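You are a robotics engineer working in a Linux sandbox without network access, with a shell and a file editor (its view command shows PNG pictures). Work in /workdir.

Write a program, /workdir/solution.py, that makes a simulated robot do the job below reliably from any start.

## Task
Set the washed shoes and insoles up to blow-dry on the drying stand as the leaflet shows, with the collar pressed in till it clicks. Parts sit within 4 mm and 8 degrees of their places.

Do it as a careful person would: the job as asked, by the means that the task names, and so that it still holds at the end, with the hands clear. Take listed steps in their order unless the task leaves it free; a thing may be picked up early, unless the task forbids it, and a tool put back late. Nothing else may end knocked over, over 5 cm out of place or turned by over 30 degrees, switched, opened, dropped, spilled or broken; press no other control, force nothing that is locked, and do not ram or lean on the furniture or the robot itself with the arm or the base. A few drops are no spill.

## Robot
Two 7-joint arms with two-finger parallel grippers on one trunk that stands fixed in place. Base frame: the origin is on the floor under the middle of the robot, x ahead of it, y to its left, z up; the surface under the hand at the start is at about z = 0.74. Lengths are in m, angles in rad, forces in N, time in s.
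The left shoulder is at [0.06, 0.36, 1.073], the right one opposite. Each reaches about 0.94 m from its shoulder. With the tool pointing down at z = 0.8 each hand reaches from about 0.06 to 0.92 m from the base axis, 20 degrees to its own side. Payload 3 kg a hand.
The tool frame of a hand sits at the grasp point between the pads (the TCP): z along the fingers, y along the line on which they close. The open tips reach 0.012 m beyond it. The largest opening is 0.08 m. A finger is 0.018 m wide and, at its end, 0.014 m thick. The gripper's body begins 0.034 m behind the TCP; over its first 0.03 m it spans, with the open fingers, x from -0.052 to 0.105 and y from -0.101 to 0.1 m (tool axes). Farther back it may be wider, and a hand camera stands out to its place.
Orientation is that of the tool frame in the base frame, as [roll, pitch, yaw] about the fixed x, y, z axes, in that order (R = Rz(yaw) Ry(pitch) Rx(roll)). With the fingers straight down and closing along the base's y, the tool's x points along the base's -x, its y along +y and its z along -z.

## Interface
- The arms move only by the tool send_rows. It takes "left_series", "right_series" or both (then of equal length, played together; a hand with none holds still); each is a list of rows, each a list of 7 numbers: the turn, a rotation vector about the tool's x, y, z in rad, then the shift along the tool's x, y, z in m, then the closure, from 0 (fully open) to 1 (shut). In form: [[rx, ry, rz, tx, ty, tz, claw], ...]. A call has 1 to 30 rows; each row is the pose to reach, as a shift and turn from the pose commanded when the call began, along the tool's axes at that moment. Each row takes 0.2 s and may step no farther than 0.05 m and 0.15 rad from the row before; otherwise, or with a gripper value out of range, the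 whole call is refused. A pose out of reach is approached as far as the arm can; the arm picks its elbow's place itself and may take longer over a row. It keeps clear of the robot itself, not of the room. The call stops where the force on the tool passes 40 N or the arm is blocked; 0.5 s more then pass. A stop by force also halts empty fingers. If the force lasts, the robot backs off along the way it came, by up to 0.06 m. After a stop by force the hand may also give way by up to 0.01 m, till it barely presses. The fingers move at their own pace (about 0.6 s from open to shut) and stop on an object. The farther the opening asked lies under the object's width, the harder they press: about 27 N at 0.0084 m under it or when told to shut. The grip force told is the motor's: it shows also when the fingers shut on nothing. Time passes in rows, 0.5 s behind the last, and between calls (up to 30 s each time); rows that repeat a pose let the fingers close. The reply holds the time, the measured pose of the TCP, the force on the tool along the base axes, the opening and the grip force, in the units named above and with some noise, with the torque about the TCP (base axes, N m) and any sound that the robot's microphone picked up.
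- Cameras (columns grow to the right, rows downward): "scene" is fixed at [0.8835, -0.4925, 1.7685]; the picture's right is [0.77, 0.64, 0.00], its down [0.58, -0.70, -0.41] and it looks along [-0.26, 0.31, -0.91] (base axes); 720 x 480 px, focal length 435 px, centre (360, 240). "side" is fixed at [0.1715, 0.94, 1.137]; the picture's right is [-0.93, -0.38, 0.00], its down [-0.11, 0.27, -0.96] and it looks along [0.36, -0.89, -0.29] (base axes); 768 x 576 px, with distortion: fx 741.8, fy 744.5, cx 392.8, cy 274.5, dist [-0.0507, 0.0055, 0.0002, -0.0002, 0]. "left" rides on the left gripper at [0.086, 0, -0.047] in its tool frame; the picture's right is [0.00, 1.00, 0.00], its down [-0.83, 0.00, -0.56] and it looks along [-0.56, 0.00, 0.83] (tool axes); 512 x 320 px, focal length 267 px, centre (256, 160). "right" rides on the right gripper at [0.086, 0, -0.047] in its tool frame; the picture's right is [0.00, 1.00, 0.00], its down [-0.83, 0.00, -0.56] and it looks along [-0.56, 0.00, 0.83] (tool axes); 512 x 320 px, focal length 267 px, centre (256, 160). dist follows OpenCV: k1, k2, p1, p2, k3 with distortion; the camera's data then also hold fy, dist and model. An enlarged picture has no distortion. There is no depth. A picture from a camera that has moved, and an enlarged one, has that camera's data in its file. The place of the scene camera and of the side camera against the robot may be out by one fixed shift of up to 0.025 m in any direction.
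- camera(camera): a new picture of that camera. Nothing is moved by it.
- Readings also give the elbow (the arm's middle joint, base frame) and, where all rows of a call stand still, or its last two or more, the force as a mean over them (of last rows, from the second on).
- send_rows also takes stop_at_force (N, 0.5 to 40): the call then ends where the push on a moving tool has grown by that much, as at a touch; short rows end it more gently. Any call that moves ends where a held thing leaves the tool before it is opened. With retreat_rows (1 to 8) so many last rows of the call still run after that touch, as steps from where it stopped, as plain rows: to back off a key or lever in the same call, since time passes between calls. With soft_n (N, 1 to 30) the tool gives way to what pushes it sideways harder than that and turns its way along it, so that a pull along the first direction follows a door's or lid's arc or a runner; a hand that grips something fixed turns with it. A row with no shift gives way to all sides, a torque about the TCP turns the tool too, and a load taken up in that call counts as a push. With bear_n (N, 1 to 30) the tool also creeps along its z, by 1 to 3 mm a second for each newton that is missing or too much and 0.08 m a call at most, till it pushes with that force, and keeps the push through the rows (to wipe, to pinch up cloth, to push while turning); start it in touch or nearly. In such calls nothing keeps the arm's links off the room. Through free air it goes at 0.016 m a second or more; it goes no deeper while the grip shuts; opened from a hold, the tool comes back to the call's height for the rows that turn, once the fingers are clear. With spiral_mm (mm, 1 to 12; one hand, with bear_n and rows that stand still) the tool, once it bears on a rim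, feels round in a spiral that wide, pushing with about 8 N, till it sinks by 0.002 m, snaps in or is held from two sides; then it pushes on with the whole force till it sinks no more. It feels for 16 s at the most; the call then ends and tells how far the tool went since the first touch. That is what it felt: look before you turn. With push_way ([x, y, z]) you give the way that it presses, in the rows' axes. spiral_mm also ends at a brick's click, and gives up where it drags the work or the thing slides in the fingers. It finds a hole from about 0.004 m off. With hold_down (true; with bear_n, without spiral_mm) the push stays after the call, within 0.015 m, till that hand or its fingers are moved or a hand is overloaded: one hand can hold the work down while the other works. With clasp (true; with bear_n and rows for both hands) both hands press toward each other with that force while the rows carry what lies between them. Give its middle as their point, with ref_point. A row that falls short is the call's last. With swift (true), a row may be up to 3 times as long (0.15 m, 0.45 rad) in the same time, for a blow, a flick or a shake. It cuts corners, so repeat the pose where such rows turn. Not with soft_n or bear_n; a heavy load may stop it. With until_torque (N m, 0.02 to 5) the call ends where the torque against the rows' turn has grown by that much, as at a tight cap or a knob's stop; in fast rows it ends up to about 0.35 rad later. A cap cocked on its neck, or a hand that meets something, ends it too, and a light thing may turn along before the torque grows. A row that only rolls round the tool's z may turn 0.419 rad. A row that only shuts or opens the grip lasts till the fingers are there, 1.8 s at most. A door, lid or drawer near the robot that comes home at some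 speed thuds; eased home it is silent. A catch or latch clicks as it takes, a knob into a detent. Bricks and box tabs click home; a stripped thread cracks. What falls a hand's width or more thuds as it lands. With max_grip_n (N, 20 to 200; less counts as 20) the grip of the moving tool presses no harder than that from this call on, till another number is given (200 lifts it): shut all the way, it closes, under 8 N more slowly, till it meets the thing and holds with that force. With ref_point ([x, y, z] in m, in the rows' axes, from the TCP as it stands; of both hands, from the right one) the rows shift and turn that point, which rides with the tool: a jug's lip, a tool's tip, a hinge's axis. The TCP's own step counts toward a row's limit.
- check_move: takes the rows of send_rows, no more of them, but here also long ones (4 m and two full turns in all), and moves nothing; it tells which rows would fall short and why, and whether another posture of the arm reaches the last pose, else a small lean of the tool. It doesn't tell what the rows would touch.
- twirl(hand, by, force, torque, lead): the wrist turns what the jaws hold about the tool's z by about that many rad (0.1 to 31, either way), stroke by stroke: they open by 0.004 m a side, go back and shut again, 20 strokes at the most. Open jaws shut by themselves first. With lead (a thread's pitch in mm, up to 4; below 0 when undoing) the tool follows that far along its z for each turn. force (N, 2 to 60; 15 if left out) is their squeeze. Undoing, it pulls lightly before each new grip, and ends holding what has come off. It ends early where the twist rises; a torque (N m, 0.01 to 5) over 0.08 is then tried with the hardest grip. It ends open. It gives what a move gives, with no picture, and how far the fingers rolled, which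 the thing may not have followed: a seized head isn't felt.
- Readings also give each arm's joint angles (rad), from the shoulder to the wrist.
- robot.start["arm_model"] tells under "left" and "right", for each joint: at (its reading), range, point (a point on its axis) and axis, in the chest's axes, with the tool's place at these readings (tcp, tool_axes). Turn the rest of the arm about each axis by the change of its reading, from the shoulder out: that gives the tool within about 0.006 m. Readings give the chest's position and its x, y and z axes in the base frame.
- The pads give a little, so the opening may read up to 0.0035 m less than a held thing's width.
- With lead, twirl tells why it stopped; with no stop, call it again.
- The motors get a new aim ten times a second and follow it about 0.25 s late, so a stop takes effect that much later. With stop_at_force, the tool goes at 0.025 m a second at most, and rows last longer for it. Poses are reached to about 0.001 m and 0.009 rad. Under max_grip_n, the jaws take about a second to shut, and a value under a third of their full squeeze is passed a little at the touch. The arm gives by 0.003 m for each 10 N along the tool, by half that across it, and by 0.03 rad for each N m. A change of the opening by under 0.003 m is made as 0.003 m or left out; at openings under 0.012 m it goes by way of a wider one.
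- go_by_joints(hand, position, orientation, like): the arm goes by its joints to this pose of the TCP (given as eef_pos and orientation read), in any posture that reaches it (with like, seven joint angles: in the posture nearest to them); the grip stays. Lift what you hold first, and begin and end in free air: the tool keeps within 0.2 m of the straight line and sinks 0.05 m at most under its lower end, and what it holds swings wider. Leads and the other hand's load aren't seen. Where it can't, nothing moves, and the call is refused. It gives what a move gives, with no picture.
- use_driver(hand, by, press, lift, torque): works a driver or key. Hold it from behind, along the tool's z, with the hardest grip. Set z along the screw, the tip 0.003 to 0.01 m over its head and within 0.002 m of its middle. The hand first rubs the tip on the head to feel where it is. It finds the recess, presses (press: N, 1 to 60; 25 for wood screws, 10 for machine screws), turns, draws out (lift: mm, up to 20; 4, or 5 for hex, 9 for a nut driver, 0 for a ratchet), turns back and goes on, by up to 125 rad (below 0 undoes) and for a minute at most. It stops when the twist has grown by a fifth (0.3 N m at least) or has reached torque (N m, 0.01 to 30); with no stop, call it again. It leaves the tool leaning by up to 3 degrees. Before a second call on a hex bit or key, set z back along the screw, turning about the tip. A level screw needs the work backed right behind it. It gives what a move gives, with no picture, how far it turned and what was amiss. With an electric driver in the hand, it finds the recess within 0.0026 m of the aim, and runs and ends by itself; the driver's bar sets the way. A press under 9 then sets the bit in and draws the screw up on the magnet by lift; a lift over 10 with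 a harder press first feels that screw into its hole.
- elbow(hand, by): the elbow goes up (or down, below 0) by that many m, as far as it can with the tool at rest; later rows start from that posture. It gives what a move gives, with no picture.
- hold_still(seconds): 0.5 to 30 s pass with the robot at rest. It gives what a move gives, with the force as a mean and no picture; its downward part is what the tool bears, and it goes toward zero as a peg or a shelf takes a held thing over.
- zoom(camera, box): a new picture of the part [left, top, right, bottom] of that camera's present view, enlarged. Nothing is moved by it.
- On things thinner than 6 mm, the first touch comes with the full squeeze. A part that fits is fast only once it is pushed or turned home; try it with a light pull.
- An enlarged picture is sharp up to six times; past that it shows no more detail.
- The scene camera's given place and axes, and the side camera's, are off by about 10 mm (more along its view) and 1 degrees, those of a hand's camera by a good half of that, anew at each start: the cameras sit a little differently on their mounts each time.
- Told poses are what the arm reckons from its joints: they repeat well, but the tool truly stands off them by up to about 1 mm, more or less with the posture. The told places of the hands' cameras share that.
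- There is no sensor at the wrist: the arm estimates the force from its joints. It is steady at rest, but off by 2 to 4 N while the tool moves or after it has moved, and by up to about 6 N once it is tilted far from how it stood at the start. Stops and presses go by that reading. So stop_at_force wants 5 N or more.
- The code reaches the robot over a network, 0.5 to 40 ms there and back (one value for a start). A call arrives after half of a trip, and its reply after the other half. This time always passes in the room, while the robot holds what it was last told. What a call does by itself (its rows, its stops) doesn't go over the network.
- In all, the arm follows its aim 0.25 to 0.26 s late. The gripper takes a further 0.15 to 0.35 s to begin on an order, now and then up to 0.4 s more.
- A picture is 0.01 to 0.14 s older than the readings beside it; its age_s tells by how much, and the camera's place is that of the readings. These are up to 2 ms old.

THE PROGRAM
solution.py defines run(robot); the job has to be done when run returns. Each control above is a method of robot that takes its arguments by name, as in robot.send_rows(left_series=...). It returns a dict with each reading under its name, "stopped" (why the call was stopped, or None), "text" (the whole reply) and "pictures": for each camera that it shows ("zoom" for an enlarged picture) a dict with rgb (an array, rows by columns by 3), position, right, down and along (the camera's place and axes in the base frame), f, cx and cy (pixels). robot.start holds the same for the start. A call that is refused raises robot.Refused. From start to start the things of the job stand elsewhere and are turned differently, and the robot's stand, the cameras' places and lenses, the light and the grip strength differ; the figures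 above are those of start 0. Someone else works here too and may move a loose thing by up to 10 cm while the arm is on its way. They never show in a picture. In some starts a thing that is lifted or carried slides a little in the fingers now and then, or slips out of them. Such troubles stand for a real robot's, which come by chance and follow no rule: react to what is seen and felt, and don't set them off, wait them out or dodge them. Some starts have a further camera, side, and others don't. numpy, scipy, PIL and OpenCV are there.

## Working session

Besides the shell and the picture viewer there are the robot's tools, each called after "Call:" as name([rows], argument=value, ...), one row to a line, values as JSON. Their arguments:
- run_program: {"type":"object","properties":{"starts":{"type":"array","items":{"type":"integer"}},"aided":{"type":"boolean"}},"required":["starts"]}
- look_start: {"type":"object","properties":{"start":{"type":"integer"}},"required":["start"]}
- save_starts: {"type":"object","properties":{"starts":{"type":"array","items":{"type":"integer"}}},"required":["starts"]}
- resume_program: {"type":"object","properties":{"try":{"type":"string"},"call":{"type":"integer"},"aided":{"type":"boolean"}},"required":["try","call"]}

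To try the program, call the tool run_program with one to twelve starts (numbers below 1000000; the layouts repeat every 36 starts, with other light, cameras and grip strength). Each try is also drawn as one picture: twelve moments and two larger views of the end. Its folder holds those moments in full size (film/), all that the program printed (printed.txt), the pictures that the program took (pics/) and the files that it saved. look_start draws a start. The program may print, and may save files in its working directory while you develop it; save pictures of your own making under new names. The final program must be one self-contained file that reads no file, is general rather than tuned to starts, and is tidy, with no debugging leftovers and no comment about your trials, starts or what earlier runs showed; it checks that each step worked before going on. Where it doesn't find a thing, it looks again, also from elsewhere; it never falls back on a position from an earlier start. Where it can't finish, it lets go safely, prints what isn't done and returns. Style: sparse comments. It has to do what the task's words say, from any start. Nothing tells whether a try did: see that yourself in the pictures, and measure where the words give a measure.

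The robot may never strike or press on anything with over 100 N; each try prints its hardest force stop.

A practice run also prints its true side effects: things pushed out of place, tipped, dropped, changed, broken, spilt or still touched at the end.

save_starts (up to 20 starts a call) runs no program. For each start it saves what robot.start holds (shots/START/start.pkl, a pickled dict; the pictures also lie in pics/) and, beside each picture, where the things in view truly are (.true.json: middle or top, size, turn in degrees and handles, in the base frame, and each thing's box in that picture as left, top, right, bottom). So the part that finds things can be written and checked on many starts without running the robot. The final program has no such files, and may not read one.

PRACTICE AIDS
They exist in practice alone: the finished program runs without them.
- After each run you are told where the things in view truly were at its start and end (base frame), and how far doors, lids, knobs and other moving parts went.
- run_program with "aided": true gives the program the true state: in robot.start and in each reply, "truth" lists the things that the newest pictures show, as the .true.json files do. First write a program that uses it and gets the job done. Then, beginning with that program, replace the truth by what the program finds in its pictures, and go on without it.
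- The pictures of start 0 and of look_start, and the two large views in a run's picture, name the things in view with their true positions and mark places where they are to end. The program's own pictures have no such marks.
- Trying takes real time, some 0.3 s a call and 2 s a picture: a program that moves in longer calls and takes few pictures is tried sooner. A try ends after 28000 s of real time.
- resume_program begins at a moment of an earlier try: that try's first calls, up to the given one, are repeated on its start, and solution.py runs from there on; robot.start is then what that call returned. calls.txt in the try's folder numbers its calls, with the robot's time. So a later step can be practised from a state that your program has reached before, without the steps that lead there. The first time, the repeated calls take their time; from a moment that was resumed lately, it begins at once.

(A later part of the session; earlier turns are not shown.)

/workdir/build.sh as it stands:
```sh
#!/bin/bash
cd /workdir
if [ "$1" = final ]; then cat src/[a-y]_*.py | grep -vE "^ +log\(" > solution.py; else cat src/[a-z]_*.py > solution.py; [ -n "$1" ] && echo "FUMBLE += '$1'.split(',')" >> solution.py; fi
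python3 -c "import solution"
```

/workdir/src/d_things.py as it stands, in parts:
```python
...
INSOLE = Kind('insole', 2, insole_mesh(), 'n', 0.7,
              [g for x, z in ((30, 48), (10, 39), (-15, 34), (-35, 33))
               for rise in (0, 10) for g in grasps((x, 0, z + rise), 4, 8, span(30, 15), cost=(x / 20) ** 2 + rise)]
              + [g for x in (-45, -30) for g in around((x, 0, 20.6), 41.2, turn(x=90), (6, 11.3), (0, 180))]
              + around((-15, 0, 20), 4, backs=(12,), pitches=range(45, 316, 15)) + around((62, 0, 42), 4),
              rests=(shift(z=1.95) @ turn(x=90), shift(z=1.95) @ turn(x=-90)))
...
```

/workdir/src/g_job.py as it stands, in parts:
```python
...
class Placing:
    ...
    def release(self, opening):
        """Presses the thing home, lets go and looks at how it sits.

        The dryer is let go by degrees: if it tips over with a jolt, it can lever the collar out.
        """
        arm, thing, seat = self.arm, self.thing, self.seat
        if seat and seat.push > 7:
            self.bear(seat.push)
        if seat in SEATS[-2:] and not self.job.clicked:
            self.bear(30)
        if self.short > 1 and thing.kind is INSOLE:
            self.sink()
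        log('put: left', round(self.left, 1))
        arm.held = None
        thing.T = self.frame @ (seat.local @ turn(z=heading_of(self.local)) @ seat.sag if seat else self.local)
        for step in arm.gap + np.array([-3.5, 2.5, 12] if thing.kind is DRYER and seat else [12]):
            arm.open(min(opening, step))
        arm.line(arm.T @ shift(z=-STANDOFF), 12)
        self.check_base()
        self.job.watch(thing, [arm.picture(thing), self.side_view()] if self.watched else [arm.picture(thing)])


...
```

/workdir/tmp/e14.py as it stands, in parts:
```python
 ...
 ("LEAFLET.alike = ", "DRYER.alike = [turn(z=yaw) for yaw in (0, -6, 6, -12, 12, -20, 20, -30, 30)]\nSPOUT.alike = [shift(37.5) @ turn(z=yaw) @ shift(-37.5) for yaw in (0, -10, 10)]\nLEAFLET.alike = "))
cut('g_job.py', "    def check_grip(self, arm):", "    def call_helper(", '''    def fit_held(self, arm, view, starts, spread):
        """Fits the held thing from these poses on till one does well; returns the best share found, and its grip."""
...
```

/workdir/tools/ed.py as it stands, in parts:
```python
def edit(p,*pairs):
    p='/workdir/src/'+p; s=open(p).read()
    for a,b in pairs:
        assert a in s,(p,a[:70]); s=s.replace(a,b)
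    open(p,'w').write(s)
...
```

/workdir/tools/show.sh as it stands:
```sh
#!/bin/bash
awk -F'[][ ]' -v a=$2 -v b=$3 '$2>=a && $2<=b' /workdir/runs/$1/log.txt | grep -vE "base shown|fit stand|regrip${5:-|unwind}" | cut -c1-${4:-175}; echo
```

```bash
cd /workdir && for r in runs/084*; do echo $r; grep -E "NUDGE|nudged|MISHAP|END spout|TRUE spout|plan (cart|coll|dryer)" $r/log.txt | cut -c1-150; done; grep -A8 NUDGE runs/084_start262/log.txt | head -30 | cut -c1-150
```

```text
runs/084_start262
[116 168s] MISHAP the shoe slipped out of the fingers
[321 438s] MISHAP the joiner slipped out of the fingers
[499 668s] plan cartridge 41.3 2 Stop
[529 707s] plan cartridge 29.0 1 Stop
[567 756s] plan collar 16.4 1 Stop
[611 812s] plan dryer 45.4 1 Handover
[647 888s] plan dryer 12.2 1 InHand
[692 953s] NUDGE right 9.7 [ 0.2  1.3  0.3 -1.  -0.9 -2.2] [-22.   17.1  57.5  -0.  -20.   90. ]
[714 999s] nudged [ 0.6 -0.1  0.2  0.3 -0.6 -0.9]
[741 1051s] END spout [0.9 0.6]
[741 1051s] END spout [1.7 1.8]
[741 1051s] TRUE spout [-3.1  0.4 -2.5] 0.0 4
[741 1051s] TRUE spout [-2.3  1.4 -2.5] -1.0 4
runs/084_start265
[424 553s] plan cartridge 24.2 1 Stop
[469 613s] plan collar 14.7 1 Stop
[507 662s] plan dryer 42.6 1 Handover
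[554 752s] plan dryer 12.4 1 InHand
[600 819s] NUDGE right 0.0 [ 0.4  2.4  0.2  1.8 -0.6 -1.4] [-22.  20.  51.   0.   0.  90.]
[622 866s] nudged [-0.6  0.7  0.4  0.5  0.1  0.3]
[643 902s] NUDGE right 5.6 [ 1.7  0.7 -0.8  1.6 -4.1  0.6] [-22.  -17.1  57.5   0.   20.   90. ]
[660 942s] nudged [-0.4  0.7  0.6  1.5 -1.1  0.1]
[660 942s] NUDGE right 5.6 [-0.3  0.5  0.6  1.5 -1.1  0. ] [-22.  -17.1  57.5   0.   20.   90. ]
[677 978s] nudged [-0.2  0.2  0.7  0.6 -0.5 -0.1]
[707 1032s] END spout [0.8 1.4]
[707 1032s] END spout [0.6 4. ]
[707 1032s] TRUE spout [-2.6 -0.3 -2.5] 0.0 4
[707 1032s] TRUE spout [-3.   0.3 -2.5] 0.0 4
runs/084_start271
[379 508s] plan cartridge 24.3 1 Stop
[411 547s] plan collar 12.2 1 Stop
[445 586s] plan dryer 33.0 2 Stop
[495 668s] plan dryer 12.5 1 Stop
[554 747s] NUDGE right 2.8 [-0.4  3.   0.5 -0.1 -0.5 -4. ] [-22.   18.8  54.4   0.  -10.   90. ]
[569 780s] nudged [-0.2  0.5  0.7  0.8 -0.1 -0.8]
[569 780s] NUDGE right 0.0 [-0.5  1.8  0.7 -0.2  0.3 -2.6] [-22.  20.  51.   0.   0.  90.]
[586 815s] nudged [-0.5 -0.8  0.2 -0.7  0.2 -0.1]
[652 914s] NUDGE left 5.9 [ 0.9  0.1  0.7 -0.4 -1.3 -1.6] [-22.   17.1  57.5   0.   20.  -90. ]
[669 949s] nudged [-0.4  0.3  0.6 -0.1 -0.5 -0.8]
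[697 999s] END spout [1.  1.6]
[697 999s] END spout [1.4 0.6]
[697 999s] TRUE spout [-2.4  0.7 -2.5] -1.0 4
[697 999s] TRUE spout [-1.6 -0.  -2.5] -1.0 4
runs/084_start276
[117 175s] MISHAP the shoe has turned too far in the fingers
[421 587s] plan cartridge 24.2 1 Stop
[453 623s] plan collar 12.2 1 Stop
[487 662s] plan dryer 29.1 2 Stop
[529 722s] plan dryer 12.2 1 Stop
[571 779s] plan dryer 12.1 1 Stop
[621 848s] NUDGE right 0.2 [ 0.  -1.7  0.3 -0.1 -1.   3.7] [-22. -20.  51.   0.   0.  90.]
[636 881s] nudged [ 0.2 -0.7  1.1 -0.7 -0.2  1.3]
[636 881s] NUDGE right 8.7 [-0.2  0.3 -0.3 -7.4 -0.5 -5.3] [-22.   17.1  57.5   0.   20.  -90. ]
[655 928s] nudged [ 0.2 -1.9 -0.2 -3.3 -0.2 -0.3]
[655 928s] NUDGE right 10.2 [ 0.3 -2.  -0.2 -3.3 -0.2 -0.3] [-22. -20.  51.   0.   0.  90.]
[671 962s] nudged [-0.4 -1.3  0.  -2.3  0.2 -0.1]
[671 962s] NUDGE right 10.2 [-0.2 -1.5  0.  -2.3  0.2 -0. ] [-22. -20.  51.   0.   0.  90.]
[687 997s] nudged [ 0.4 -0.6  0.2 -1.2 -0.2 -0.6]
[687 997s] MISHAP there is no way to bring the insole to its place
[743 1114s] END spout [0.9 1.7]
[743 1114s] END spout [0.4 1.1]
[743 1114s] TRUE spout [-3.1 -0.1 -2.5] 1.0 4
[743 1114s] TRUE spout [-2.8  0.2 -1.5] -1.0 4
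[692 953s] NUDGE right 9.7 [ 0.2  1.3  0.3 -1.  -0.9 -2.2] [-22.   17.1  57.5  -0.  -20.   90. ]
[695 964s]   unwind left None [ 0.65 -0.84 -0.81  2.44 -0.58  1.39 -1.42] -> [-0.37 -0.53  0.    2.47  0.01  1.21 -1.95] off 0.4
[714 999s]  fit stand 3 q 0.85 [677.4 -16.5  -0.   -0.    0.   15.5] moved 1.1 0.0
[714 999s]  fit shoe 3 q 0.84 [632.2 -74.4  12.    0.    0.   15.6] moved 0.8 0.0
[714 999s]  fit insole 3 q 0.90 [ 645.9 -130.3   12.     4.8   -0.    15.4] moved 1.3 0.4
[714 999s]  fit insole 2 q 0.96 [592.6  65.5  12.   -4.3  -0.   16.1] moved 1.2 1.1
[714 999s]  fit spout 3 q 0.89 [694.1  35.5  53.8   0.4  -3.9  14.1] moved 1.3 1.4
[714 999s]  fit spout 3 q 0.85 [717.8 -50.1  53.6   0.4  -4.7  14.5] moved 0.6 1.8
[714 999s]  fit collar 3 q 0.86 [804.7  18.8  34.   -0.   -0.   15.5] moved 0.7 0.0
```

```bash
cd /workdir && tools/show.sh 084_start276 685 745 170 | head -60; grep -E "fit insole" runs/084_start276/log.txt | tail -14
```

```text
[687 997s]  fit dryer holder 2 q 0.97 [ 837.8 -290.5    0.    -0.     0.  -180. ] moved 1.3 0.1
[687 997s]  fit shoe 2 q 0.77 [797.3  24.1  12.    0.    0.  -84.8] moved 0.1 0.1
[687 997s]  fit shoe 2 q 0.73 [707.6  16.4  12.    0.    0.  -85.5] moved 0.3 0.1
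[687 997s]  fit insole 3 q 0.69 [836.2  26.3  13.  -13.9  -0.1 -88.5] moved 1.4 2.3
[687 997s]  fit insole 2 q 0.84 [650.4  11.9  12.    5.5  -0.  -85. ] moved 0.5 0.1
[687 997s]  fit spout 2 q 0.80 [714.3 -74.   54.3   0.   -5.4 -84. ] moved 0.6 0.8
[687 997s]  fit spout 3 q 0.83 [801.7 -66.3  53.6  -1.4  -4.1 -85.7] moved 0.9 1.1
[687 997s]  fit collar 3 q 0.91 [ 767.3 -171.6   34.    -0.    -0.    79.8] moved 0.3 0.0
[687 997s]  fit dryer 2 q 0.83 [ 767.2 -171.6   47.    -0.2    1.9  -85. ] moved 0.2 0.3
[687 997s] nudged [ 0.4 -0.6  0.2 -1.2 -0.2 -0.6]
[687 997s] plan insole inf 0 []
[687 997s] MISHAP there is no way to bring the insole to its place
[692 1014s] TRUTH off washed insole 204.2 [851.  28.  44.] -85.0 5
[699 1023s]  fit shoe 3 q 0.74 [797.2  23.3  12.    0.    0.  -85.3] moved 0.5 0.4
[699 1023s]  fit shoe 3 q 0.73 [707.5  15.8  12.    0.    0.  -85.4] moved 0.5 0.2
[699 1023s]  fit insole 3 q 0.92 [650.6  12.   12.    5.7  -0.  -84.9] moved 0.1 0.3
[699 1023s]  fit spout 3 q 0.84 [714.1 -73.6  53.9  -0.4  -4.4 -83.7] moved 0.7 1.1
[699 1023s]  fit spout 3 q 0.78 [801.2 -65.9  54.   -1.3  -3.2 -85.4] moved 1.0 1.1
[699 1023s] find insole 0.97 [854.5  26.8  12.    5.6  -0.1 -85.1]
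[709 1045s] find insole 1.04 [854.1  27.   12.    5.5  -0.1 -85.1]
[718 1062s]  fit shoe 3 q 0.76 [797.1  24.4  12.    0.    0.  -85.3] moved 1.0 0.1
[718 1062s]  fit shoe 3 q 0.76 [707.3  16.2  12.    0.    0.  -85.8] moved 0.5 0.4
[718 1062s]  fit insole 3 q 0.89 [650.3  11.8  12.    5.5  -0.  -85. ] moved 0.2 0.3
[718 1062s]  fit spout 3 q 0.76 [713.5 -73.4  53.9  -1.2  -4.7 -83.7] moved 0.3 0.8
[718 1062s]  fit spout 3 q 0.79 [801.7 -66.4  54.1  -0.3  -4.2 -85.8] moved 1.0 1.5
[718 1062s]  fit collar 2 q 0.95 [ 767.6 -171.7   34.    -0.    -0.    79.8] moved 0.8 0.0
[718 1062s]  fit insole 2 q 0.73 [854.1  26.4  12.    5.3  -0.1 -85.3] moved 0.7 0.3
[728 1080s]  fit dryer holder 3 q 0.98 [ 837.7 -290.1    0.    -0.     0.   180. ] moved 0.5 0.0
[728 1080s]  fit shoe 2 q 0.83 [796.4  24.9  12.    0.    0.  -85.2] moved 1.1 0.1
[728 1080s]  fit spout 3 q 0.82 [712.7 -73.7  53.9  -2.4  -4.6 -82.9] moved 1.5 1.4
[728 1080s]  fit spout 3 q 0.80 [801.8 -66.   54.7   0.7  -3.6 -84.6] moved 0.7 1.9
[728 1080s]  fit collar 3 q 0.89 [ 767.6 -171.3   34.    -0.    -0.    79.7] moved 0.3 0.0
[728 1080s]  fit dryer 3 q 0.83 [ 766.9 -171.    47.    -0.3    2.   -85.1] moved 0.3 0.2
[740 1102s]  fit shoe 3 q 0.79 [796.8  24.6  12.    0.    0.  -85.5] moved 1.7 0.0
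[740 1102s]  fit shoe 3 q 0.75 [707.2  16.3  12.    0.    0.  -85.8] moved 0.0 0.0
[740 1102s]  fit insole 3 q 0.91 [650.2  11.8  12.    5.5  -0.  -85. ] moved 0.1 0.0
[740 1102s]  fit spout 3 q 0.80 [713.7 -73.2  53.9  -0.9  -4.5 -83.8] moved 1.9 1.7
[740 1102s]  fit spout 3 q 0.83 [801.5 -66.6  53.8  -0.9  -4.1 -85.7] moved 0.9 1.9
[740 1102s]  fit collar 3 q 0.90 [ 767.1 -171.6   34.    -0.    -0.    79.7] moved 0.2 0.0
[740 1102s]  fit insole 2 q 0.76 [854.5  26.6  12.    5.7  -0.1 -85.1] moved 0.5 0.5
[743 1114s] END shoe [0.5 0.5]
[743 1114s] END shoe [2.8 0.2]
[743 1114s] END insole [0.6 5.5]
[743 1114s] END insole [2.1 5.7]
[743 1114s] END joiner [0. 0.]
[743 1114s] END joiner [0. 0.]
[743 1114s] END spout [0.9 1.7]
[743 1114s] END spout [0.4 1.1]
[743 1114s] END cartridge [0. 0.]
[743 1114s] END collar [0.5 0. ]
[743 1114s] END dryer [0.5 0.5]
[743 1114s] TRUE shoe [-0.4  0.1  0.5] 0.0 0
[743 1114s] TRUE shoe [-1.   1.5  0.5] 0.0 0
[743 1114s] TRUE insole [-0.5 -1.6  0.8] 0.0 5
[743 1114s] TRUE insole [ 0.5 -1.8  0.8] 0.0 5
[743 1114s] TRUE joiner [-1.5  0.6  0. ] 0 3
[743 1114s] TRUE joiner [-1.2 -0.1  0. ] 0 2
[743 1114s] TRUE spout [-3.1 -0.1 -2.5] 1.0 4
[743 1114s] TRUE spout [-2.8  0.2 -1.5] -1.0 4
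[743 1114s] TRUE cartridge [ 0.4  0.4 -0.2] 0.0 0
[636 881s]  fit insole 2 q 0.66 [843.2  24.9  12.7  -4.4  -0.2 -87.9] moved 10.1 9.0
[636 881s]  fit insole 2 q 0.72 [843.2  24.9  12.8  -4.2  -0.2 -87.8] moved 10.5 9.6
[636 881s]  fit insole 3 q 0.85 [650.8  11.3  12.    5.8  -0.  -84.8] moved 0.6 0.3
[655 928s]  fit insole 3 q 0.64 [844.3  25.5  12.8  -2.2  -0.2 -87.2] moved 1.1 2.1
[655 928s]  fit insole 2 q 0.86 [650.2  12.4  12.    5.5  -0.  -85. ] moved 1.2 0.4
[671 962s]  fit insole 3 q 0.72 [837.6  26.2  13.  -11.6  -0.1 -88.4] moved 3.0 5.0
[671 962s]  fit insole 2 q 0.86 [650.1  12.7  12.    5.5  -0.  -85. ] moved 0.3 0.1
[687 997s]  fit insole 3 q 0.69 [836.2  26.3  13.  -13.9  -0.1 -88.5] moved 1.4 2.3
[687 997s]  fit insole 2 q 0.84 [650.4  11.9  12.    5.5  -0.  -85. ] moved 0.5 0.1
[699 1023s]  fit insole 3 q 0.92 [650.6  12.   12.    5.7  -0.  -84.9] moved 0.1 0.3
[718 1062s]  fit insole 3 q 0.89 [650.3  11.8  12.    5.5  -0.  -85. ] moved 0.2 0.3
[718 1062s]  fit insole 2 q 0.73 [854.1  26.4  12.    5.3  -0.1 -85.3] moved 0.7 0.3
[740 1102s]  fit insole 3 q 0.91 [650.2  11.8  12.    5.5  -0.  -85. ] moved 0.1 0.0
[740 1102s]  fit insole 2 q 0.76 [854.5  26.6  12.    5.7  -0.1 -85.1] moved 0.5 0.5
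```

```bash
cd /workdir && cat > tmp/e1.py <<'E'
from tools.ed import *
edit('g_job.py',("        if self.short > 1 and thing.kind is INSOLE:\n","        if self.short > 1:\n"))
E
./py tmp/e1.py && ./build.sh && cp -r src bak/src19 && cat tools/sum.sh
```

```text
#!/bin/bash
# short summary of runs
for d in /workdir/runs/$1*; do echo "== $(basename $d) $(tail -1 $d/printed.txt)"; grep -E "MISHAP|LOOK|REFUSED|Error|Stuck|thud|ADOPT|DRAG|ASIDE|40 N|EASE|plan .* ([3-9][0-9]\.|inf)" $d/log.txt | cut -c1-${2:-130} | head -${3:-12}; done
```

Call:
run_program(starts=[282,283,284,285,286,287,288,289,290,291,292,293])

```text
start 282: the program ran to its end; ended at 1197 s after 802 calls; force stops 0; side effects: none; picture: runs/085_start282/film.png
truly, at the start (base frame, m): drying stand middle [0.662, -0.09, 0.761], turned -93.0 degrees; washed green shoe middle [0.386, 0.124, 0.774], turned -154.0 degrees; washed insole middle [0.729, 0.241, 0.782], turned -85.0 degrees; pipe joiner middle [0.928, -0.293, 0.771], turned -167.0 degrees; air spout middle [0.505, -0.511, 0.768], turned 129.0 degrees; washed green shoe middle [0.637, 0.218, 0.774], turned -85.0 degrees; washed insole middle [0.769, 0.244, 0.782], turned -85.0 degrees; pipe joiner middle [0.442, -0.246, 0.771], turned -148.0 degrees; air spout middle [0.412, -0.145, 0.768], turned -1.0 degrees; scent cartridge middle [0.586, -0.357, 0.751], turned 10.0 degrees; travel hair dryer middle [0.717, -0.382, 0.817], turned -89.0 degrees; dryer collar middle [0.507, -0.344, 0.76], turned -177.0 degrees; wooden insole holder middle [0.751, 0.243, 0.76], turned -85.0 degrees; wooden dryer holder middle [0.717, -0.337, 0.758], turned -89.0 degrees
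truly, at the end (base frame, m): drying stand middle [0.662, -0.09, 0.761], turned -93.0 degrees; washed green shoe middle [0.709, -0.033, 0.786], turned -92.0 degrees; washed insole middle [0.561, -0.027, 0.784], turned -93.0 degrees; air spout middle [0.705, -0.12, 0.822], turned -93.0 degrees; washed green shoe middle [0.622, -0.028, 0.786], turned -92.0 degrees; washed insole middle [0.765, -0.036, 0.784], turned -93.0 degrees; pipe joiner middle [0.703, -0.16, 0.789], turned -149.0 degrees; air spout middle [0.618, -0.116, 0.822], turned -94.0 degrees; scent cartridge middle [0.656, -0.222, 0.769], turned 87.0 degrees; travel hair dryer middle [0.655, -0.267, 0.855], turned -92.0 degrees; dryer collar middle [0.656, -0.222, 0.794], turned -156.0 degrees; wooden dryer holder middle [0.705, -0.342, 0.758], turned -87.0 degrees
All parts are in place.
real 1049 robot 1197 calls 802 q3 1.26

start 283: the program ran to its end; ended at 926 s after 701 calls; force stops 0; side effects: none; picture: runs/085_start283/film.png
truly, at the start (base frame, m): drying stand middle [0.651, 0.057, 0.761], turned -97.0 degrees; washed green shoe middle [0.383, 0.369, 0.774], turned 133.0 degrees; washed insole middle [0.722, 0.382, 0.782], turned -88.0 degrees; pipe joiner middle [0.515, -0.23, 0.771], turned -33.0 degrees; air spout middle [0.609, -0.25, 0.768], turned 85.0 degrees; washed green shoe middle [0.576, 0.351, 0.774], turned -94.0 degrees; washed insole middle [0.762, 0.383, 0.782], turned -88.0 degrees; pipe joiner middle [0.517, -0.447, 0.771], turned 68.0 degrees; air spout middle [0.411, -0.18, 0.768], turned -73.0 degrees; scent cartridge middle [0.389, -0.064, 0.751], turned -52.0 degrees; travel hair dryer middle [0.721, -0.332, 0.761], turned 72.0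 degrees; dryer collar middle [0.478, -0.327, 0.76], turned -155.0 degrees; wooden dryer holder middle [0.738, -0.19, 0.758], turned -90.0 degrees; wooden insole holder middle [0.743, 0.383, 0.76], turned -88.0 degrees
truly, at the end (base frame, m): drying stand middle [0.651, 0.058, 0.761], turned -97.0 degrees; washed green shoe middle [0.616, 0.123, 0.786], turned -97.0 degrees; washed insole middle [0.555, 0.129, 0.784], turned -97.0 degrees; pipe joiner middle [0.599, -0.004, 0.789], turned -18.0 degrees; air spout middle [0.605, 0.035, 0.822], turned -98.0 degrees; washed green shoe middle [0.701, 0.112, 0.786], turned -96.0 degrees; washed insole middle [0.761, 0.105, 0.784], turned -97.0 degrees; pipe joiner middle [0.687, -0.014, 0.789], turned 94.0 degrees; air spout middle [0.692, 0.025, 0.822], turned -97.0 degrees; scent cartridge middle [0.634, -0.074, 0.769], turned -97.0 degrees; travel hair dryer middle [0.63, -0.118, 0.855], turned -97.0 degrees; dryer collar middle [0.635, -0.073, 0.794], turned -136.0 degrees
All parts are in place.
real 817 robot 926 calls 701 q3 0.84

start 284: the program ran to its end; ended at 951 s after 647 calls; force stops 0; side effects: air joiner0 on the floor; picture: runs/085_start284/film.png
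truly, at the start (base frame, m): drying stand middle [0.619, 0.052, 0.761], turned -86.0 degrees; washed green shoe middle [0.446, 0.335, 0.774], turned -7.0 degrees; washed insole middle [0.718, 0.354, 0.782], turned -88.0 degrees; pipe joiner middle [0.412, 0.0, 0.771], turned 165.0 degrees; air spout middle [0.635, -0.203, 0.768], turned -78.0 degrees; washed green shoe middle [0.631, 0.405, 0.774], turned -106.0 degrees; washed insole middle [0.758, 0.355, 0.782], turned -88.0 degrees; pipe joiner middle [0.517, -0.18, 0.771], turned 51.0 degrees; air spout middle [0.36, -0.282, 0.768], turned 29.0 degrees; scent cartridge middle [0.487, -0.292, 0.751], turned -52.0 degrees; travel hair dryer middle [0.826, -0.262, 0.762], turned -134.0 degrees; dryer collar middle [0.573, -0.312, 0.76], turned -133.0 degrees; wooden dryer holder middle [0.738, -0.19, 0.758], turned -90.0 degrees; wooden insole holder middle [0.739, 0.355, 0.76], turned -88.0 degrees; leaflet middle [0.902, 0.147, 0.873], turned -88.0 degrees
truly, at the end (base frame, m): drying stand middle [0.619, 0.052, 0.761], turned -86.0 degrees; washed green shoe middle [0.659, 0.114, 0.786], turned -87.0 degrees; washed insole middle [0.719, 0.119, 0.784], turned -86.0 degrees; pipe joiner middle [0.523, 0.142, 0.015], turned -49.0 degrees; air spout middle [0.635, -0.203, 0.768], turned -78.0 degrees; washed green shoe middle [0.572, 0.109, 0.786], turned -86.0 degrees; washed insole middle [0.516, 0.104, 0.784], turned -86.0 degrees; pipe joiner middle [0.517, -0.18, 0.771], turned 51.0 degrees; air spout middle [0.36, -0.282, 0.768], turned 29.0 degrees; scent cartridge middle [0.487, -0.292, 0.751], turned -52.0 degrees; travel hair dryer middle [0.826, -0.262, 0.762], turned -134.0 degrees; dryer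 collar middle [0.573, -0.312, 0.76], turned -133.0 degrees
Cannot go on: the joiner cannot be found
Not in place: joiner, joiner, spout, spout, cartridge, collar, dryer
real 847 robot 950 calls 647 q3 0.55

start 285: the program ran to its end; ended at 1063 s after 772 calls; force stops 0; side effects: none; picture: runs/085_start285/film.png
truly, at the start (base frame, m): drying stand middle [0.634, 0.011, 0.761], turned -97.0 degrees; washed green shoe middle [0.338, 0.288, 0.774], turned 60.0 degrees; washed insole middle [0.687, 0.314, 0.782], turned -88.0 degrees; pipe joiner middle [0.602, -0.354, 0.771], turned -27.0 degrees; air spout middle [0.579, -0.255, 0.768], turned 127.0 degrees; washed green shoe middle [0.552, 0.332, 0.774], turned 72.0 degrees; washed insole middle [0.727, 0.316, 0.782], turned -88.0 degrees; pipe joiner middle [0.439, -0.216, 0.771], turned -176.0 degrees; air spout middle [0.614, -0.448, 0.768], turned -93.0 degrees; scent cartridge middle [0.399, -0.141, 0.751], turned 59.0 degrees; travel hair dryer middle [0.792, -0.409, 0.761], turned 67.0 degrees; dryer collar middle [0.491, -0.424, 0.76], turned -63.0 degrees; wooden dryer holder middle [0.738, -0.24, 0.758], turned -90.0 degrees; wooden insole holder middle [0.709, 0.315, 0.76], turned -88.0 degrees; leaflet middle [0.909, 0.053, 0.873], turned -95.0 degrees
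truly, at the end (base frame, m): drying stand middle [0.634, 0.011, 0.761], turned -97.0 degrees; washed green shoe middle [0.598, 0.075, 0.786], turned -97.0 degrees; washed insole middle [0.539, 0.084, 0.784], turned -97.0 degrees; pipe joiner middle [0.583, -0.05, 0.789], turned 4.0 degrees; air spout middle [0.587, -0.011, 0.822], turned -96.0 degrees; washed green shoe middle [0.685, 0.065, 0.786], turned -97.0 degrees; washed insole middle [0.742, 0.059, 0.784], turned -97.0 degrees; pipe joiner middle [0.67, -0.061, 0.789], turned -176.0 degrees; air spout middle [0.675, -0.022, 0.822], turned -97.0 degrees; scent cartridge middle [0.618, -0.121, 0.769], turned 83.0 degrees; travel hair dryer middle [0.614, -0.164, 0.855], turned -97.0 degrees; dryer collar middle [0.619, -0.12, 0.794], turned -28.0 degrees
All parts are in place.
real 920 robot 1063 calls 772 q3 0.75

start 286: the program ran to its end; ended at 840 s after 649 calls; force stops 0; side effects: none; picture: runs/085_start286/film.png
truly, at the start (base frame, m): drying stand middle [0.721, 0.106, 0.761], turned -93.0 degrees; washed green shoe middle [0.474, 0.34, 0.774], turned 50.0 degrees; washed insole middle [0.899, 0.422, 0.782], turned -87.0 degrees; pipe joiner middle [0.458, -0.098, 0.771], turned 98.0 degrees; air spout middle [0.648, -0.162, 0.768], turned -112.0 degrees; washed green shoe middle [0.749, 0.428, 0.774], turned -61.0 degrees; washed insole middle [0.939, 0.424, 0.782], turned -87.0 degrees; pipe joiner middle [0.557, -0.064, 0.771], turned -135.0 degrees; air spout middle [0.741, -0.169, 0.768], turned -117.0 degrees; scent cartridge middle [0.436, -0.23, 0.751], turned 1.0 degrees; travel hair dryer middle [0.845, -0.235, 0.817], turned -95.0 degrees; dryer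 collar middle [0.72, -0.279, 0.76], turned 90.0 degrees; wooden dryer holder middle [0.848, -0.19, 0.758], turned -95.0 degrees
truly, at the end (base frame, m): drying stand middle [0.721, 0.106, 0.761], turned -93.0 degrees; washed green shoe middle [0.768, 0.163, 0.786], turned -93.0 degrees; washed insole middle [0.824, 0.161, 0.784], turned -93.0 degrees; pipe joiner middle [0.674, 0.041, 0.789], turned 98.0 degrees; air spout middle [0.763, 0.076, 0.822], turned -92.0 degrees; washed green shoe middle [0.681, 0.168, 0.786], turned -93.0 degrees; washed insole middle [0.62, 0.172, 0.784], turned -93.0 degrees; pipe joiner middle [0.762, 0.037, 0.789], turned -109.0 degrees; air spout middle [0.676, 0.081, 0.822], turned -92.0 degrees; scent cartridge middle [0.715, -0.026, 0.769], turned 87.0 degrees; travel hair dryer middle [0.711, -0.07, 0.855], turned -94.0 degrees; dryer collar middle [0.715, -0.026, 0.794], turned 120.0 degrees
All parts are in place.
real 722 robot 840 calls 649 q3 0.47

start 287: the program ran to its end; ended at 930 s after 669 calls; force stops 0; side effects: none; picture: runs/085_start287/film.png
truly, at the start (base frame, m): drying stand middle [0.717, -0.037, 0.761], turned -90.0 degrees; washed green shoe middle [0.45, 0.243, 0.774], turned 116.0 degrees; washed insole middle [0.776, 0.276, 0.782], turned -86.0 degrees; pipe joiner middle [0.467, 0.009, 0.771], turned -171.0 degrees; air spout middle [0.633, -0.296, 0.768], turned 127.0 degrees; washed green shoe middle [0.652, 0.301, 0.774], turned -82.0 degrees; washed insole middle [0.816, 0.279, 0.782], turned -86.0 degrees; pipe joiner middle [0.508, -0.243, 0.771], turned 110.0 degrees; air spout middle [0.416, -0.254, 0.768], turned 86.0 degrees; scent cartridge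 middle [0.519, -0.501, 0.751], turned 180.0 degrees; travel hair dryer middle [0.809, -0.435, 0.761], turned 93.0 degrees; dryer collar middle [0.621, -0.475, 0.76], turned -163.0 degrees; wooden insole holder middle [0.798, 0.278, 0.76], turned -86.0 degrees; wooden dryer holder middle [0.788, -0.29, 0.758], turned -90.0 degrees
truly, at the end (base frame, m): drying stand middle [0.717, -0.037, 0.761], turned -90.0 degrees; washed green shoe middle [0.674, 0.022, 0.786], turned -90.0 degrees; washed insole middle [0.613, 0.021, 0.784], turned -90.0 degrees; pipe joiner middle [0.674, -0.104, 0.789], turned -167.0 degrees; air spout middle [0.762, -0.065, 0.822], turned -91.0 degrees; washed green shoe middle [0.761, 0.021, 0.786], turned -90.0 degrees; washed insole middle [0.817, 0.023, 0.784], turned -90.0 degrees; pipe joiner middle [0.762, -0.104, 0.789], turned 107.0 degrees; air spout middle [0.674, -0.065, 0.822], turned -91.0 degrees; scent cartridge middle [0.717, -0.17, 0.769], turned -90.0 degrees; travel hair dryer middle [0.718, -0.214, 0.855], turned -89.0 degrees; dryer collar middle [0.718, -0.169, 0.794], turned -126.0 degrees
All parts are in place.
real 787 robot 930 calls 669 q3 0.72

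start 288: the program ran to its end; ended at 974 s after 658 calls; force stops 0; side effects: none; picture: runs/085_start288/film.png
truly, at the start (base frame, m): drying stand middle [0.454, 0.006, 0.761], turned 167.0 degrees; washed green shoe middle [0.485, 0.389, 0.774], turned 102.0 degrees; washed insole middle [0.673, 0.359, 0.782], turned -83.0 degrees; pipe joiner middle [0.561, -0.199, 0.771], turned 19.0 degrees; air spout middle [0.573, -0.433, 0.768], turned -80.0 degrees; washed green shoe middle [0.514, 0.221, 0.774], turned 5.0 degrees; washed insole middle [0.712, 0.363, 0.782], turned -83.0 degrees; pipe joiner middle [0.362, -0.224, 0.771], turned -17.0 degrees; air spout middle [0.717, -0.106, 0.768], turned -76.0 degrees; scent cartridge middle [0.513, -0.264, 0.751], turned -13.0 degrees; travel hair dryer middle [0.813, -0.38, 0.761], turned 40.0 degrees; dryer collar middle [0.733, -0.447, 0.76], turned 90.0 degrees; wooden dryer holder middle [0.738, -0.24, 0.758], turned -90.0 degrees; wooden insole holder middle [0.694, 0.361, 0.76], turned -83.0 degrees; leaflet middle [0.894, 0.036, 0.873], turned -88.0 degrees
truly, at the end (base frame, m): drying stand middle [0.454, 0.007, 0.761], turned 167.0 degrees; washed green shoe middle [0.502, -0.049, 0.786], turned 167.0 degrees; washed insole middle [0.491, -0.108, 0.784], turned 167.0 degrees; pipe joiner middle [0.399, 0.065, 0.789], turned 43.0 degrees; air spout middle [0.417, -0.028, 0.822], turned 169.0 degrees; washed green shoe middle [0.522, 0.037, 0.786], turned 168.0 degrees; washed insole middle [0.535, 0.094, 0.784], turned 167.0 degrees; pipe joiner middle [0.379, -0.021, 0.789], turned 58.0 degrees; air spout middle [0.437, 0.056, 0.822], turned 167.0 degrees; scent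 cartridge middle [0.326, 0.035, 0.769], turned 167.0 degrees; travel hair dryer middle [0.282, 0.045, 0.855], turned 167.0 degrees; dryer collar middle [0.326, 0.036, 0.794], turned 72.0 degrees
All parts are in place.
real 853 robot 974 calls 658 q3 0.72

start 289: the program ran to its end; ended at 946 s after 641 calls; force stops 0; side effects: none; picture: runs/085_start289/film.png
truly, at the start (base frame, m): drying stand middle [0.676, -0.043, 0.761], turned -94.0 degrees; washed green shoe middle [0.442, 0.276, 0.774], turned 86.0 degrees; washed insole middle [0.764, 0.294, 0.782], turned -93.0 degrees; pipe joiner middle [0.627, -0.291, 0.771], turned 7.0 degrees; air spout middle [0.588, -0.534, 0.768], turned -28.0 degrees; washed green shoe middle [0.639, 0.277, 0.774], turned -63.0 degrees; washed insole middle [0.804, 0.292, 0.782], turned -93.0 degrees; pipe joiner middle [0.45, -0.309, 0.771], turned 118.0 degrees; air spout middle [0.467, -0.064, 0.768], turned 178.0 degrees; scent cartridge middle [0.538, -0.296, 0.751], turned 53.0 degrees; travel hair dryer middle [0.765, -0.454, 0.761], turned 96.0 degrees; dryer collar middle [0.591, -0.429, 0.76], turned -85.0 degrees; wooden insole holder middle [0.785, 0.293, 0.76], turned -93.0 degrees; leaflet middle [0.917, -0.04, 0.873], turned -90.0 degrees; wooden dryer holder middle [0.738, -0.29, 0.758], turned -90.0 degrees
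truly, at the end (base frame, m): drying stand middle [0.676, -0.043, 0.761], turned -94.0 degrees; washed green shoe middle [0.638, 0.019, 0.786], turned -94.0 degrees; washed insole middle [0.576, 0.021, 0.784], turned -94.0 degrees; pipe joiner middle [0.629, -0.108, 0.789], turned 19.0 degrees; air spout middle [0.631, -0.069, 0.822], turned -94.0 degrees; washed green shoe middle [0.726, 0.013, 0.786], turned -92.0 degrees; washed insole middle [0.78, 0.01, 0.784], turned -94.0 degrees; pipe joiner middle [0.717, -0.113, 0.789], turned 141.0 degrees; air spout middle [0.718, -0.074, 0.822], turned -92.0 degrees; scent cartridge middle [0.669, -0.176, 0.769], turned 86.0 degrees; travel hair dryer middle [0.665, -0.219, 0.855], turned -94.0 degrees; dryer collar middle [0.668, -0.175, 0.794], turned -51.0 degrees
All parts are in place.
real 892 robot 946 calls 641 q3 1.10

start 290: the program ran to its end; ended at 725 s after 520 calls; force stops 0; side effects: none; picture: runs/085_start290/film.png
truly, at the start (base frame, m): drying stand middle [0.727, -0.035, 0.761], turned -91.0 degrees; washed green shoe middle [0.507, 0.276, 0.774], turned -135.0 degrees; washed insole middle [0.816, 0.253, 0.782], turned -89.0 degrees; pipe joiner middle [0.454, -0.32, 0.771], turned -40.0 degrees; air spout middle [0.638, -0.35, 0.768], turned 144.0 degrees; washed green shoe middle [0.697, 0.286, 0.774], turned -69.0 degrees; washed insole middle [0.856, 0.254, 0.782], turned -89.0 degrees; pipe joiner middle [0.542, 0.038, 0.771], turned 123.0 degrees; air spout middle [0.887, -0.465, 0.768], turned 172.0 degrees; scent cartridge middle [0.638, -0.456, 0.751], turned -72.0 degrees; travel hair dryer middle [0.847, -0.333, 0.817], turned -82.0 degrees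; dryer collar middle [0.516, -0.164, 0.76], turned -56.0 degrees; wooden dryer holder middle [0.841, -0.288, 0.758], turned -82.0 degrees
truly, at the end (base frame, m): drying stand middle [0.727, -0.035, 0.761], turned -91.0 degrees; washed green shoe middle [0.684, 0.026, 0.786], turned -91.0 degrees; washed insole middle [0.828, 0.024, 0.784], turned -91.0 degrees; pipe joiner middle [0.771, -0.102, 0.789], turned -34.0 degrees; air spout middle [0.772, -0.063, 0.822], turned -92.0 degrees; washed green shoe middle [0.773, 0.024, 0.786], turned -90.0 degrees; washed insole middle [0.624, 0.026, 0.784], turned -91.0 degrees; pipe joiner middle [0.683, -0.102, 0.789], turned 117.0 degrees; air spout middle [0.683, -0.062, 0.822], turned -90.0 degrees; scent cartridge middle [0.727, -0.166, 0.769], turned -91.0 degrees; travel hair dryer middle [0.725, -0.211, 0.855], turned -91.0 degrees; dryer collar middle [0.726, -0.167, 0.794], turned -46.0 degrees
All parts are in place.
real 700 robot 726 calls 520 q3 0.59

start 291: the program ran to its end; ended at 1083 s after 773 calls; force stops 0; side effects: none; picture: runs/085_start291/film.png
truly, at the start (base frame, m): drying stand middle [0.628, 0.055, 0.761], turned -89.0 degrees; washed green shoe middle [0.454, 0.346, 0.774], turned -42.0 degrees; washed insole middle [0.716, 0.365, 0.782], turned -90.0 degrees; pipe joiner middle [0.576, -0.216, 0.771], turned -150.0 degrees; air spout middle [0.387, -0.192, 0.768], turned 3.0 degrees; washed green shoe middle [0.624, 0.352, 0.774], turned -85.0 degrees; washed insole middle [0.756, 0.365, 0.782], turned -90.0 degrees; pipe joiner middle [0.499, -0.254, 0.771], turned 63.0 degrees; air spout middle [0.664, -0.268, 0.768], turned 93.0 degrees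; scent cartridge middle [0.364, -0.265, 0.751], turned -36.0 degrees; travel hair dryer middle [0.762, -0.275, 0.817], turned -116.0 degrees; dryer collar middle [0.427, 0.084, 0.76], turned 47.0 degrees; wooden dryer holder middle [0.782, -0.235, 0.758], turned -116.0 degrees; wooden insole holder middle [0.738, 0.365, 0.76], turned -90.0 degrees
truly, at the end (base frame, m): drying stand middle [0.628, 0.055, 0.761], turned -89.0 degrees; washed green shoe middle [0.671, 0.115, 0.786], turned -89.0 degrees; washed insole middle [0.523, 0.111, 0.784], turned -89.0 degrees; pipe joiner middle [0.674, -0.011, 0.789], turned -134.0 degrees; air spout middle [0.585, 0.026, 0.822], turned -89.0 degrees; washed green shoe middle [0.584, 0.113, 0.786], turned -88.0 degrees; washed insole middle [0.731, 0.118, 0.784], turned -89.0 degrees; pipe joiner middle [0.586, -0.013, 0.789], turned 81.0 degrees; air spout middle [0.673, 0.028, 0.822], turned -89.0 degrees; scent cartridge middle [0.631, -0.078, 0.769], turned 91.0 degrees; travel hair dryer middle [0.634, -0.122, 0.855], turned -87.0 degrees; dryer collar middle [0.631, -0.077, 0.794], turned 91.0 degrees
All parts are in place.
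real 901 robot 1083 calls 773 q3 0.80

start 292: the program ran to its end; ended at 953 s after 671 calls; force stops 0; side effects: none; picture: runs/085_start292/film.png
truly, at the start (base frame, m): drying stand middle [0.749, -0.039, 0.761], turned -81.0 degrees; washed green shoe middle [0.601, 0.28, 0.774], turned 116.0 degrees; washed insole middle [0.822, 0.296, 0.782], turned -91.0 degrees; pipe joiner middle [0.551, -0.071, 0.771], turned -138.0 degrees; air spout middle [0.654, -0.336, 0.768], turned -71.0 degrees; washed green shoe middle [0.75, 0.288, 0.774], turned -84.0 degrees; washed insole middle [0.862, 0.295, 0.782], turned -91.0 degrees; pipe joiner middle [0.55, -0.387, 0.771], turned 38.0 degrees; air spout middle [0.736, -0.327, 0.768], turned -112.0 degrees; scent cartridge middle [0.436, -0.193, 0.751], turned 66.0 degrees; travel hair dryer middle [0.903, -0.373, 0.761], turned 73.0 degrees; dryer collar middle [0.755, -0.499, 0.76], turned -135.0 degrees; wooden insole holder middle [0.843, 0.296, 0.76], turned -91.0 degrees; wooden dryer holder middle [0.838, -0.29, 0.758], turned -90.0 degrees
truly, at the end (base frame, m): drying stand middle [0.749, -0.039, 0.761], turned -81.0 degrees; washed green shoe middle [0.697, 0.013, 0.786], turned -81.0 degrees; washed insole middle [0.839, 0.034, 0.784], turned -81.0 degrees; pipe joiner middle [0.803, -0.099, 0.789], turned -160.0 degrees; air spout middle [0.798, -0.059, 0.822], turned -82.0 degrees; washed green shoe middle [0.784, 0.027, 0.786], turned -81.0 degrees; washed insole middle [0.638, 0.003, 0.784], turned -81.0 degrees; pipe joiner middle [0.717, -0.112, 0.789], turned 66.0 degrees; air spout middle [0.711, -0.073, 0.822], turned -82.0 degrees; scent cartridge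 middle [0.77, -0.17, 0.769], turned 99.0 degrees; travel hair dryer middle [0.777, -0.214, 0.855], turned -80.0 degrees; dryer collar middle [0.77, -0.17, 0.794], turned -83.0 degrees
All parts are in place.
real 837 robot 954 calls 671 q3 0.67

start 293: the program ran to its end; ended at 917 s after 708 calls; force stops 0; side effects: none; picture: runs/085_start293/film.png
truly, at the start (base frame, m): drying stand middle [0.733, 0.125, 0.761], turned -89.0 degrees; washed green shoe middle [0.466, 0.356, 0.774], turned 3.0 degrees; washed insole middle [0.827, 0.414, 0.782], turned -88.0 degrees; pipe joiner middle [0.643, -0.152, 0.771], turned 50.0 degrees; air spout middle [0.783, -0.276, 0.768], turned 114.0 degrees; washed green shoe middle [0.718, 0.459, 0.774], turned -95.0 degrees; washed insole middle [0.867, 0.416, 0.782], turned -88.0 degrees; pipe joiner middle [0.648, -0.268, 0.771], turned -163.0 degrees; air spout middle [0.749, -0.113, 0.768], turned -89.0 degrees; scent cartridge middle [0.572, -0.117, 0.751], turned -109.0 degrees; travel hair dryer middle [0.975, -0.282, 0.762], turned -34.0 degrees; dryer collar middle [0.566, -0.322, 0.76], turned -137.0 degrees; wooden dryer holder middle [0.838, -0.14, 0.758], turned -90.0 degrees
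truly, at the end (base frame, m): drying stand middle [0.734, 0.125, 0.761], turned -89.0 degrees; washed green shoe middle [0.777, 0.185, 0.786], turned -89.0 degrees; washed insole middle [0.833, 0.186, 0.784], turned -89.0 degrees; pipe joiner middle [0.779, 0.058, 0.789], turned 70.0 degrees; air spout middle [0.691, 0.097, 0.822], turned -91.0 degrees; washed green shoe middle [0.69, 0.184, 0.786], turned -89.0 degrees; washed insole middle [0.629, 0.184, 0.784], turned -89.0 degrees; pipe joiner middle [0.691, 0.058, 0.789], turned -145.0 degrees; air spout middle [0.777, 0.098, 0.822], turned -88.0 degrees; scent cartridge middle [0.736, -0.007, 0.769], turned -89.0 degrees; travel hair dryer middle [0.737, -0.05, 0.856], turned -88.0 degrees; dryer collar middle [0.735, -0.007, 0.794], turned -155.0 degrees
All parts are in place.
real 794 robot 917 calls 708 q3 0.74
```

```bash
cd /workdir && tools/sum.sh 085 140 10; grep -h "END spout" runs/085*/log.txt | sed 's/.*END spout//' | tr '\n' ' '
```

```text
== 085_start282 real 1049 robot 1197 calls 802 q3 1.26
[63 112s] MISHAP the shoe is not where it was
[314 457s] plan joiner inf 0 []
[314 457s] ASIDE joiner [ 928. -293.   31.] inf 0
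[314 457s] ASIDE dryer [ 717. -382.   77.] 62.7 1
[331 509s] ADOPT
[346 538s] ASIDE dryer [448.  -9. 165.] 19.9 1
[366 580s] MISHAP there is no way to bring the joiner to its place
[405 649s] plan joiner 46.5 1 Stop
[423 676s] ADOPT
[747 1114s] plan shoe 32.4 1 Stop
== 085_start283 real 817 robot 926 calls 701 q3 0.84
== 085_start284 real 847 robot 950 calls 647 q3 0.55
[207 277s] MISHAP the insole slipped out of the fingers
[251 349s] plan shoe 33.7 1 Stop
[268 370s] ADOPT
[412 554s] MISHAP the joiner slipped out of the fingers
[413 557s]   rows {} F [ 0.  -0.4  1.5] gap 0.0796 STOP  ['heard: thud, thud']
== 085_start285 real 920 robot 1063 calls 772 q3 0.75
== 085_start286 real 722 robot 840 calls 649 q3 0.47
[107 147s] MISHAP the shoe is not where it was
[205 277s] plan insole 40.6 1 Stop
[218 293s] EASE 11.722295566759268 [-26.99  -1.36  -0.  ]
[252 340s] plan insole 43.9 1 Stop
== 085_start287 real 787 robot 930 calls 669 q3 0.72
[104 155s] MISHAP the shoe slipped out of the fingers
[356 505s] ADOPT
[476 649s] plan dryer 31.2 2 Stop
== 085_start288 real 853 robot 974 calls 658 q3 0.72
[450 643s] MISHAP the collar is not well between the fingers
[526 748s] plan dryer 42.1 1 Handover
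== 085_start289 real 892 robot 946 calls 641 q3 1.10
[104 151s] ADOPT
[128 187s] MISHAP the shoe is not where it was
[201 302s] plan insole 32.4 1 Stop
[250 395s] plan insole 42.9 1 Stop
[529 769s] plan dryer 31.8 2 Stop
== 085_start290 real 700 robot 726 calls 520 q3 0.59
[128 187s] plan insole 33.7 1 Stop
[316 453s] plan spout 38.7 2 Stop
[336 483s] ADOPT
[344 493s] ADOPT
== 085_start291 real 901 robot 1083 calls 773 q3 0.80
[353 454s] MISHAP the spout slipped out of the fingers
[420 558s] plan spout 53.5 1 Handover
[494 672s] MISHAP the cartridge is not where it was
[553 773s] MISHAP the cartridge slipped out of the fingers
== 085_start292 real 837 robot 954 calls 671 q3 0.67
[63 116s] MISHAP the shoe is not where it was
[165 256s] plan insole 31.6 1 Stop
[455 610s] plan dryer 46.3 3 Stop
[622 854s] plan spout inf 0 []
== 085_start293 real 794 robot 917 calls 708 q3 0.74
[464 582s] MISHAP the collar is not where it was
[554 696s] plan dryer 54.1 3 Stop
 [1.6 1.1]  [1.4 0.8]  [1.5 1.3]  [1.5 3.2]  None  None  [0.7 1.2]  [0.9 1.3]  [0.8 2. ]  [0.6 1.1]  [1.2 1.5]  [1.3 0.6]  [0.5 1.4]  [1.8 2.1]  [0.7 0.3]  [0.9 1.7]  [0.6 0.7]  [1.4 1.2]  [1.  0.5]  [1.6 0.6]  [1.4 1.1]  [1.3 1.5]  [1.7 1.9]  [0.9 1.2] 
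```

```bash
cd /workdir && tools/show.sh 085_start284 345 420 200; sed -n 400,416p runs/085_start284/calls.txt; grep -B3 -A12 "plan spout inf" runs/085_start292/log.txt | cut -c1-160
```

```text
[349 472s]  fit insole 1 q 0.97 [758.5 357.1  10.    3.   -0.  -88.3] moved 1.1 2.1
[351 473s]  fit insole 1 q 0.98 [758.5 357.1  10.    3.2  -0.  -88.3] moved 0.1 0.2
[357 482s]   open left 0 -> gap 3.6 F [-2.   0.6  2. ] q [-0.15  0.9   0.04  1.48  0.64  0.92  1.04]
[358 482s]  grip insole q 0.96 delta [-0.  0.  0.  0.  0. -0.]
[358 482s] PUT [512.9 106.5  12.    3.   -0.  -86.1] tool [510.1 121.3  46.   -3.5  30.   92.2] F [-2.   0.6  2. ]
[371 500s] across insole 0.89 [ 0.8 -0.   1.9  0.  -0.  -0. ] 
[378 505s] across insole 0.95 [ 0.3  0.   0.2 -0.  -0.1 -0. ] 
[384 515s]   rows {'stop_at_force': 7} F [-1.3  0.1  1.5] gap 0.0036 STOP stopped in row 5 (left hand): FORCE []
[384 515s] touch: left -1.2
[384 515s] put: left -1.2
[385 516s]   open left 11 -> gap 10.4 F [-1.1  0.   0.7] q [0.29 0.45 0.2  2.33 1.42 0.34 0.72]
[389 518s]  fit insole 2 q 0.92 [512.4 103.7  12.    2.8   0.  -86.5] moved 1.6 2.9
[389 518s] placed [ 1.6 -0.5 -0.   2.8  0.  -0.5] [1.8 2.9] 
[389 518s] plan joiner 12.0 1 Stop
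[397 532s] TAKE left joiner grasp [ 0.  0. 53.  0.  0.  0.] opening 38 tool [411.9   0.1  53.    0.   -0.  -93.7]
[401 540s]  fit joiner 1 q 0.87 [411.7   0.4   0.   -0.   -0.  -93.7] moved 0.4 0.0
[403 542s]  fit joiner 1 q 0.87 [411.7   0.5   0.   -0.   -0.  -93.7] moved 0.2 0.0
[409 550s]   open left 0 -> gap 19.2 F [-0.5  1.5  2.5] q [ 0.52  0.42  0.24  2.36 -0.28  0.38 -0.64]
[410 550s]  grip joiner q 0.70 delta [-0.8 -0.   0.4  0.2  0.5  0. ]
[410 550s] PUT [667.7 -12.6  18.    0.   -0.  -71. ] tool [667.7 -12.6  71.2   0.   -0.  -71. ] F [-0.5  1.5  2.5]
[412 554s]   rows {} F [-2.5 -0.8 -0.6] gap 0.0 STOP stopped in row 7 (left hand): the held thing left the tool; the commanded pose is now the measured one []
[412 554s] MISHAP the joiner slipped out of the fingers
[413 557s]   rows {} F [ 0.  -0.4  1.5] gap 0.0796 STOP  ['heard: thud, thud']

400 540.3 s send_rows
401 540.3 s zoom
402 541.5 s send_rows
403 541.6 s zoom
404 542.6 s send_rows
405 543.5 s send_rows
406 544.5 s send_rows
407 545.4 s send_rows
408 548.3 s send_rows
409 549.9 s send_rows
410 549.9 s zoom
411 551.5 s send_rows
412 553.7 s send_rows
413 557.0 s send_rows
414 558.3 s go_by_joints
415 560.9 s send_rows
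416 562.0 s send_rows
[621 854s]  fit stand 1 q 0.91 [750.  -38.9  -0.    0.   -0.  -81.1] moved 0.2 0.0
[622 854s]  fit spout 1 q 0.96 [711.7 -75.   53.4   0.   -4.  -82.1] moved 0.6 1.0
[622 854s] placed [-0.2  0.5  0.  -0.1 -0.  -1. ] [0.6 1. ] 
[622 854s] plan spout inf 0 []
[622 854s] NUDGE right 5.2 [-0.3  1.6  1.  -1.2 -0.5 -2.9] [-22.   17.1  57.5   0.   20.  -90. ]
[638 893s]   unwind right None [ 0.92  0.57 -0.38  1.64 -0.22  0.78  0.91] -> [ 0.63  0.55 -0.02  1.62 -0.46  0.83  1.05] off 0.5
[645 904s]   unwind right None [-0.23  0.65  0.49  1.52  0.05  0.91 -1.21] -> [ 0.15  0.6   0.01  1.51  0.41  0.95 -1.4 ] off 0.7
[647 905s]  fit stand 3 q 0.84 [749.5 -39.5  -0.    0.   -0.  -81. ] moved 0.8 0.1
[647 905s]  fit dryer holder 2 q 0.99 [ 837.9 -290.4    0.    -0.     0.  -180. ] moved 0.7 0.0
[647 905s]  fit shoe 2 q 0.88 [697.   12.8  12.    0.   -0.  -81.4] moved 0.4 0.3
[647 905s]  fit insole 3 q 0.72 [842.8  33.8  12.    5.6  -0.  -80.9] moved 2.0 2.5
[647 905s]  fit insole 2 q 0.97 [640.3   3.5  12.    5.2   0.  -80.9] moved 0.4 0.1
[647 905s]  fit spout 3 q 0.87 [798.3 -61.8  53.7   0.2  -4.2 -82.1] moved 1.0 2.2
[647 905s]  fit spout 3 q 0.87 [711.6 -75.8  53.8   0.3  -4.6 -81.9] moved 0.6 0.7
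[647 905s]  fit collar 2 q 0.93 [ 770.1 -170.    34.    -0.     0.    84. ] moved 0.6 0.0
[647 905s]  fit shoe 2 q 0.85 [784.4  26.8  12.    0.   -0.  -80.5] moved 0.7 0.3
```

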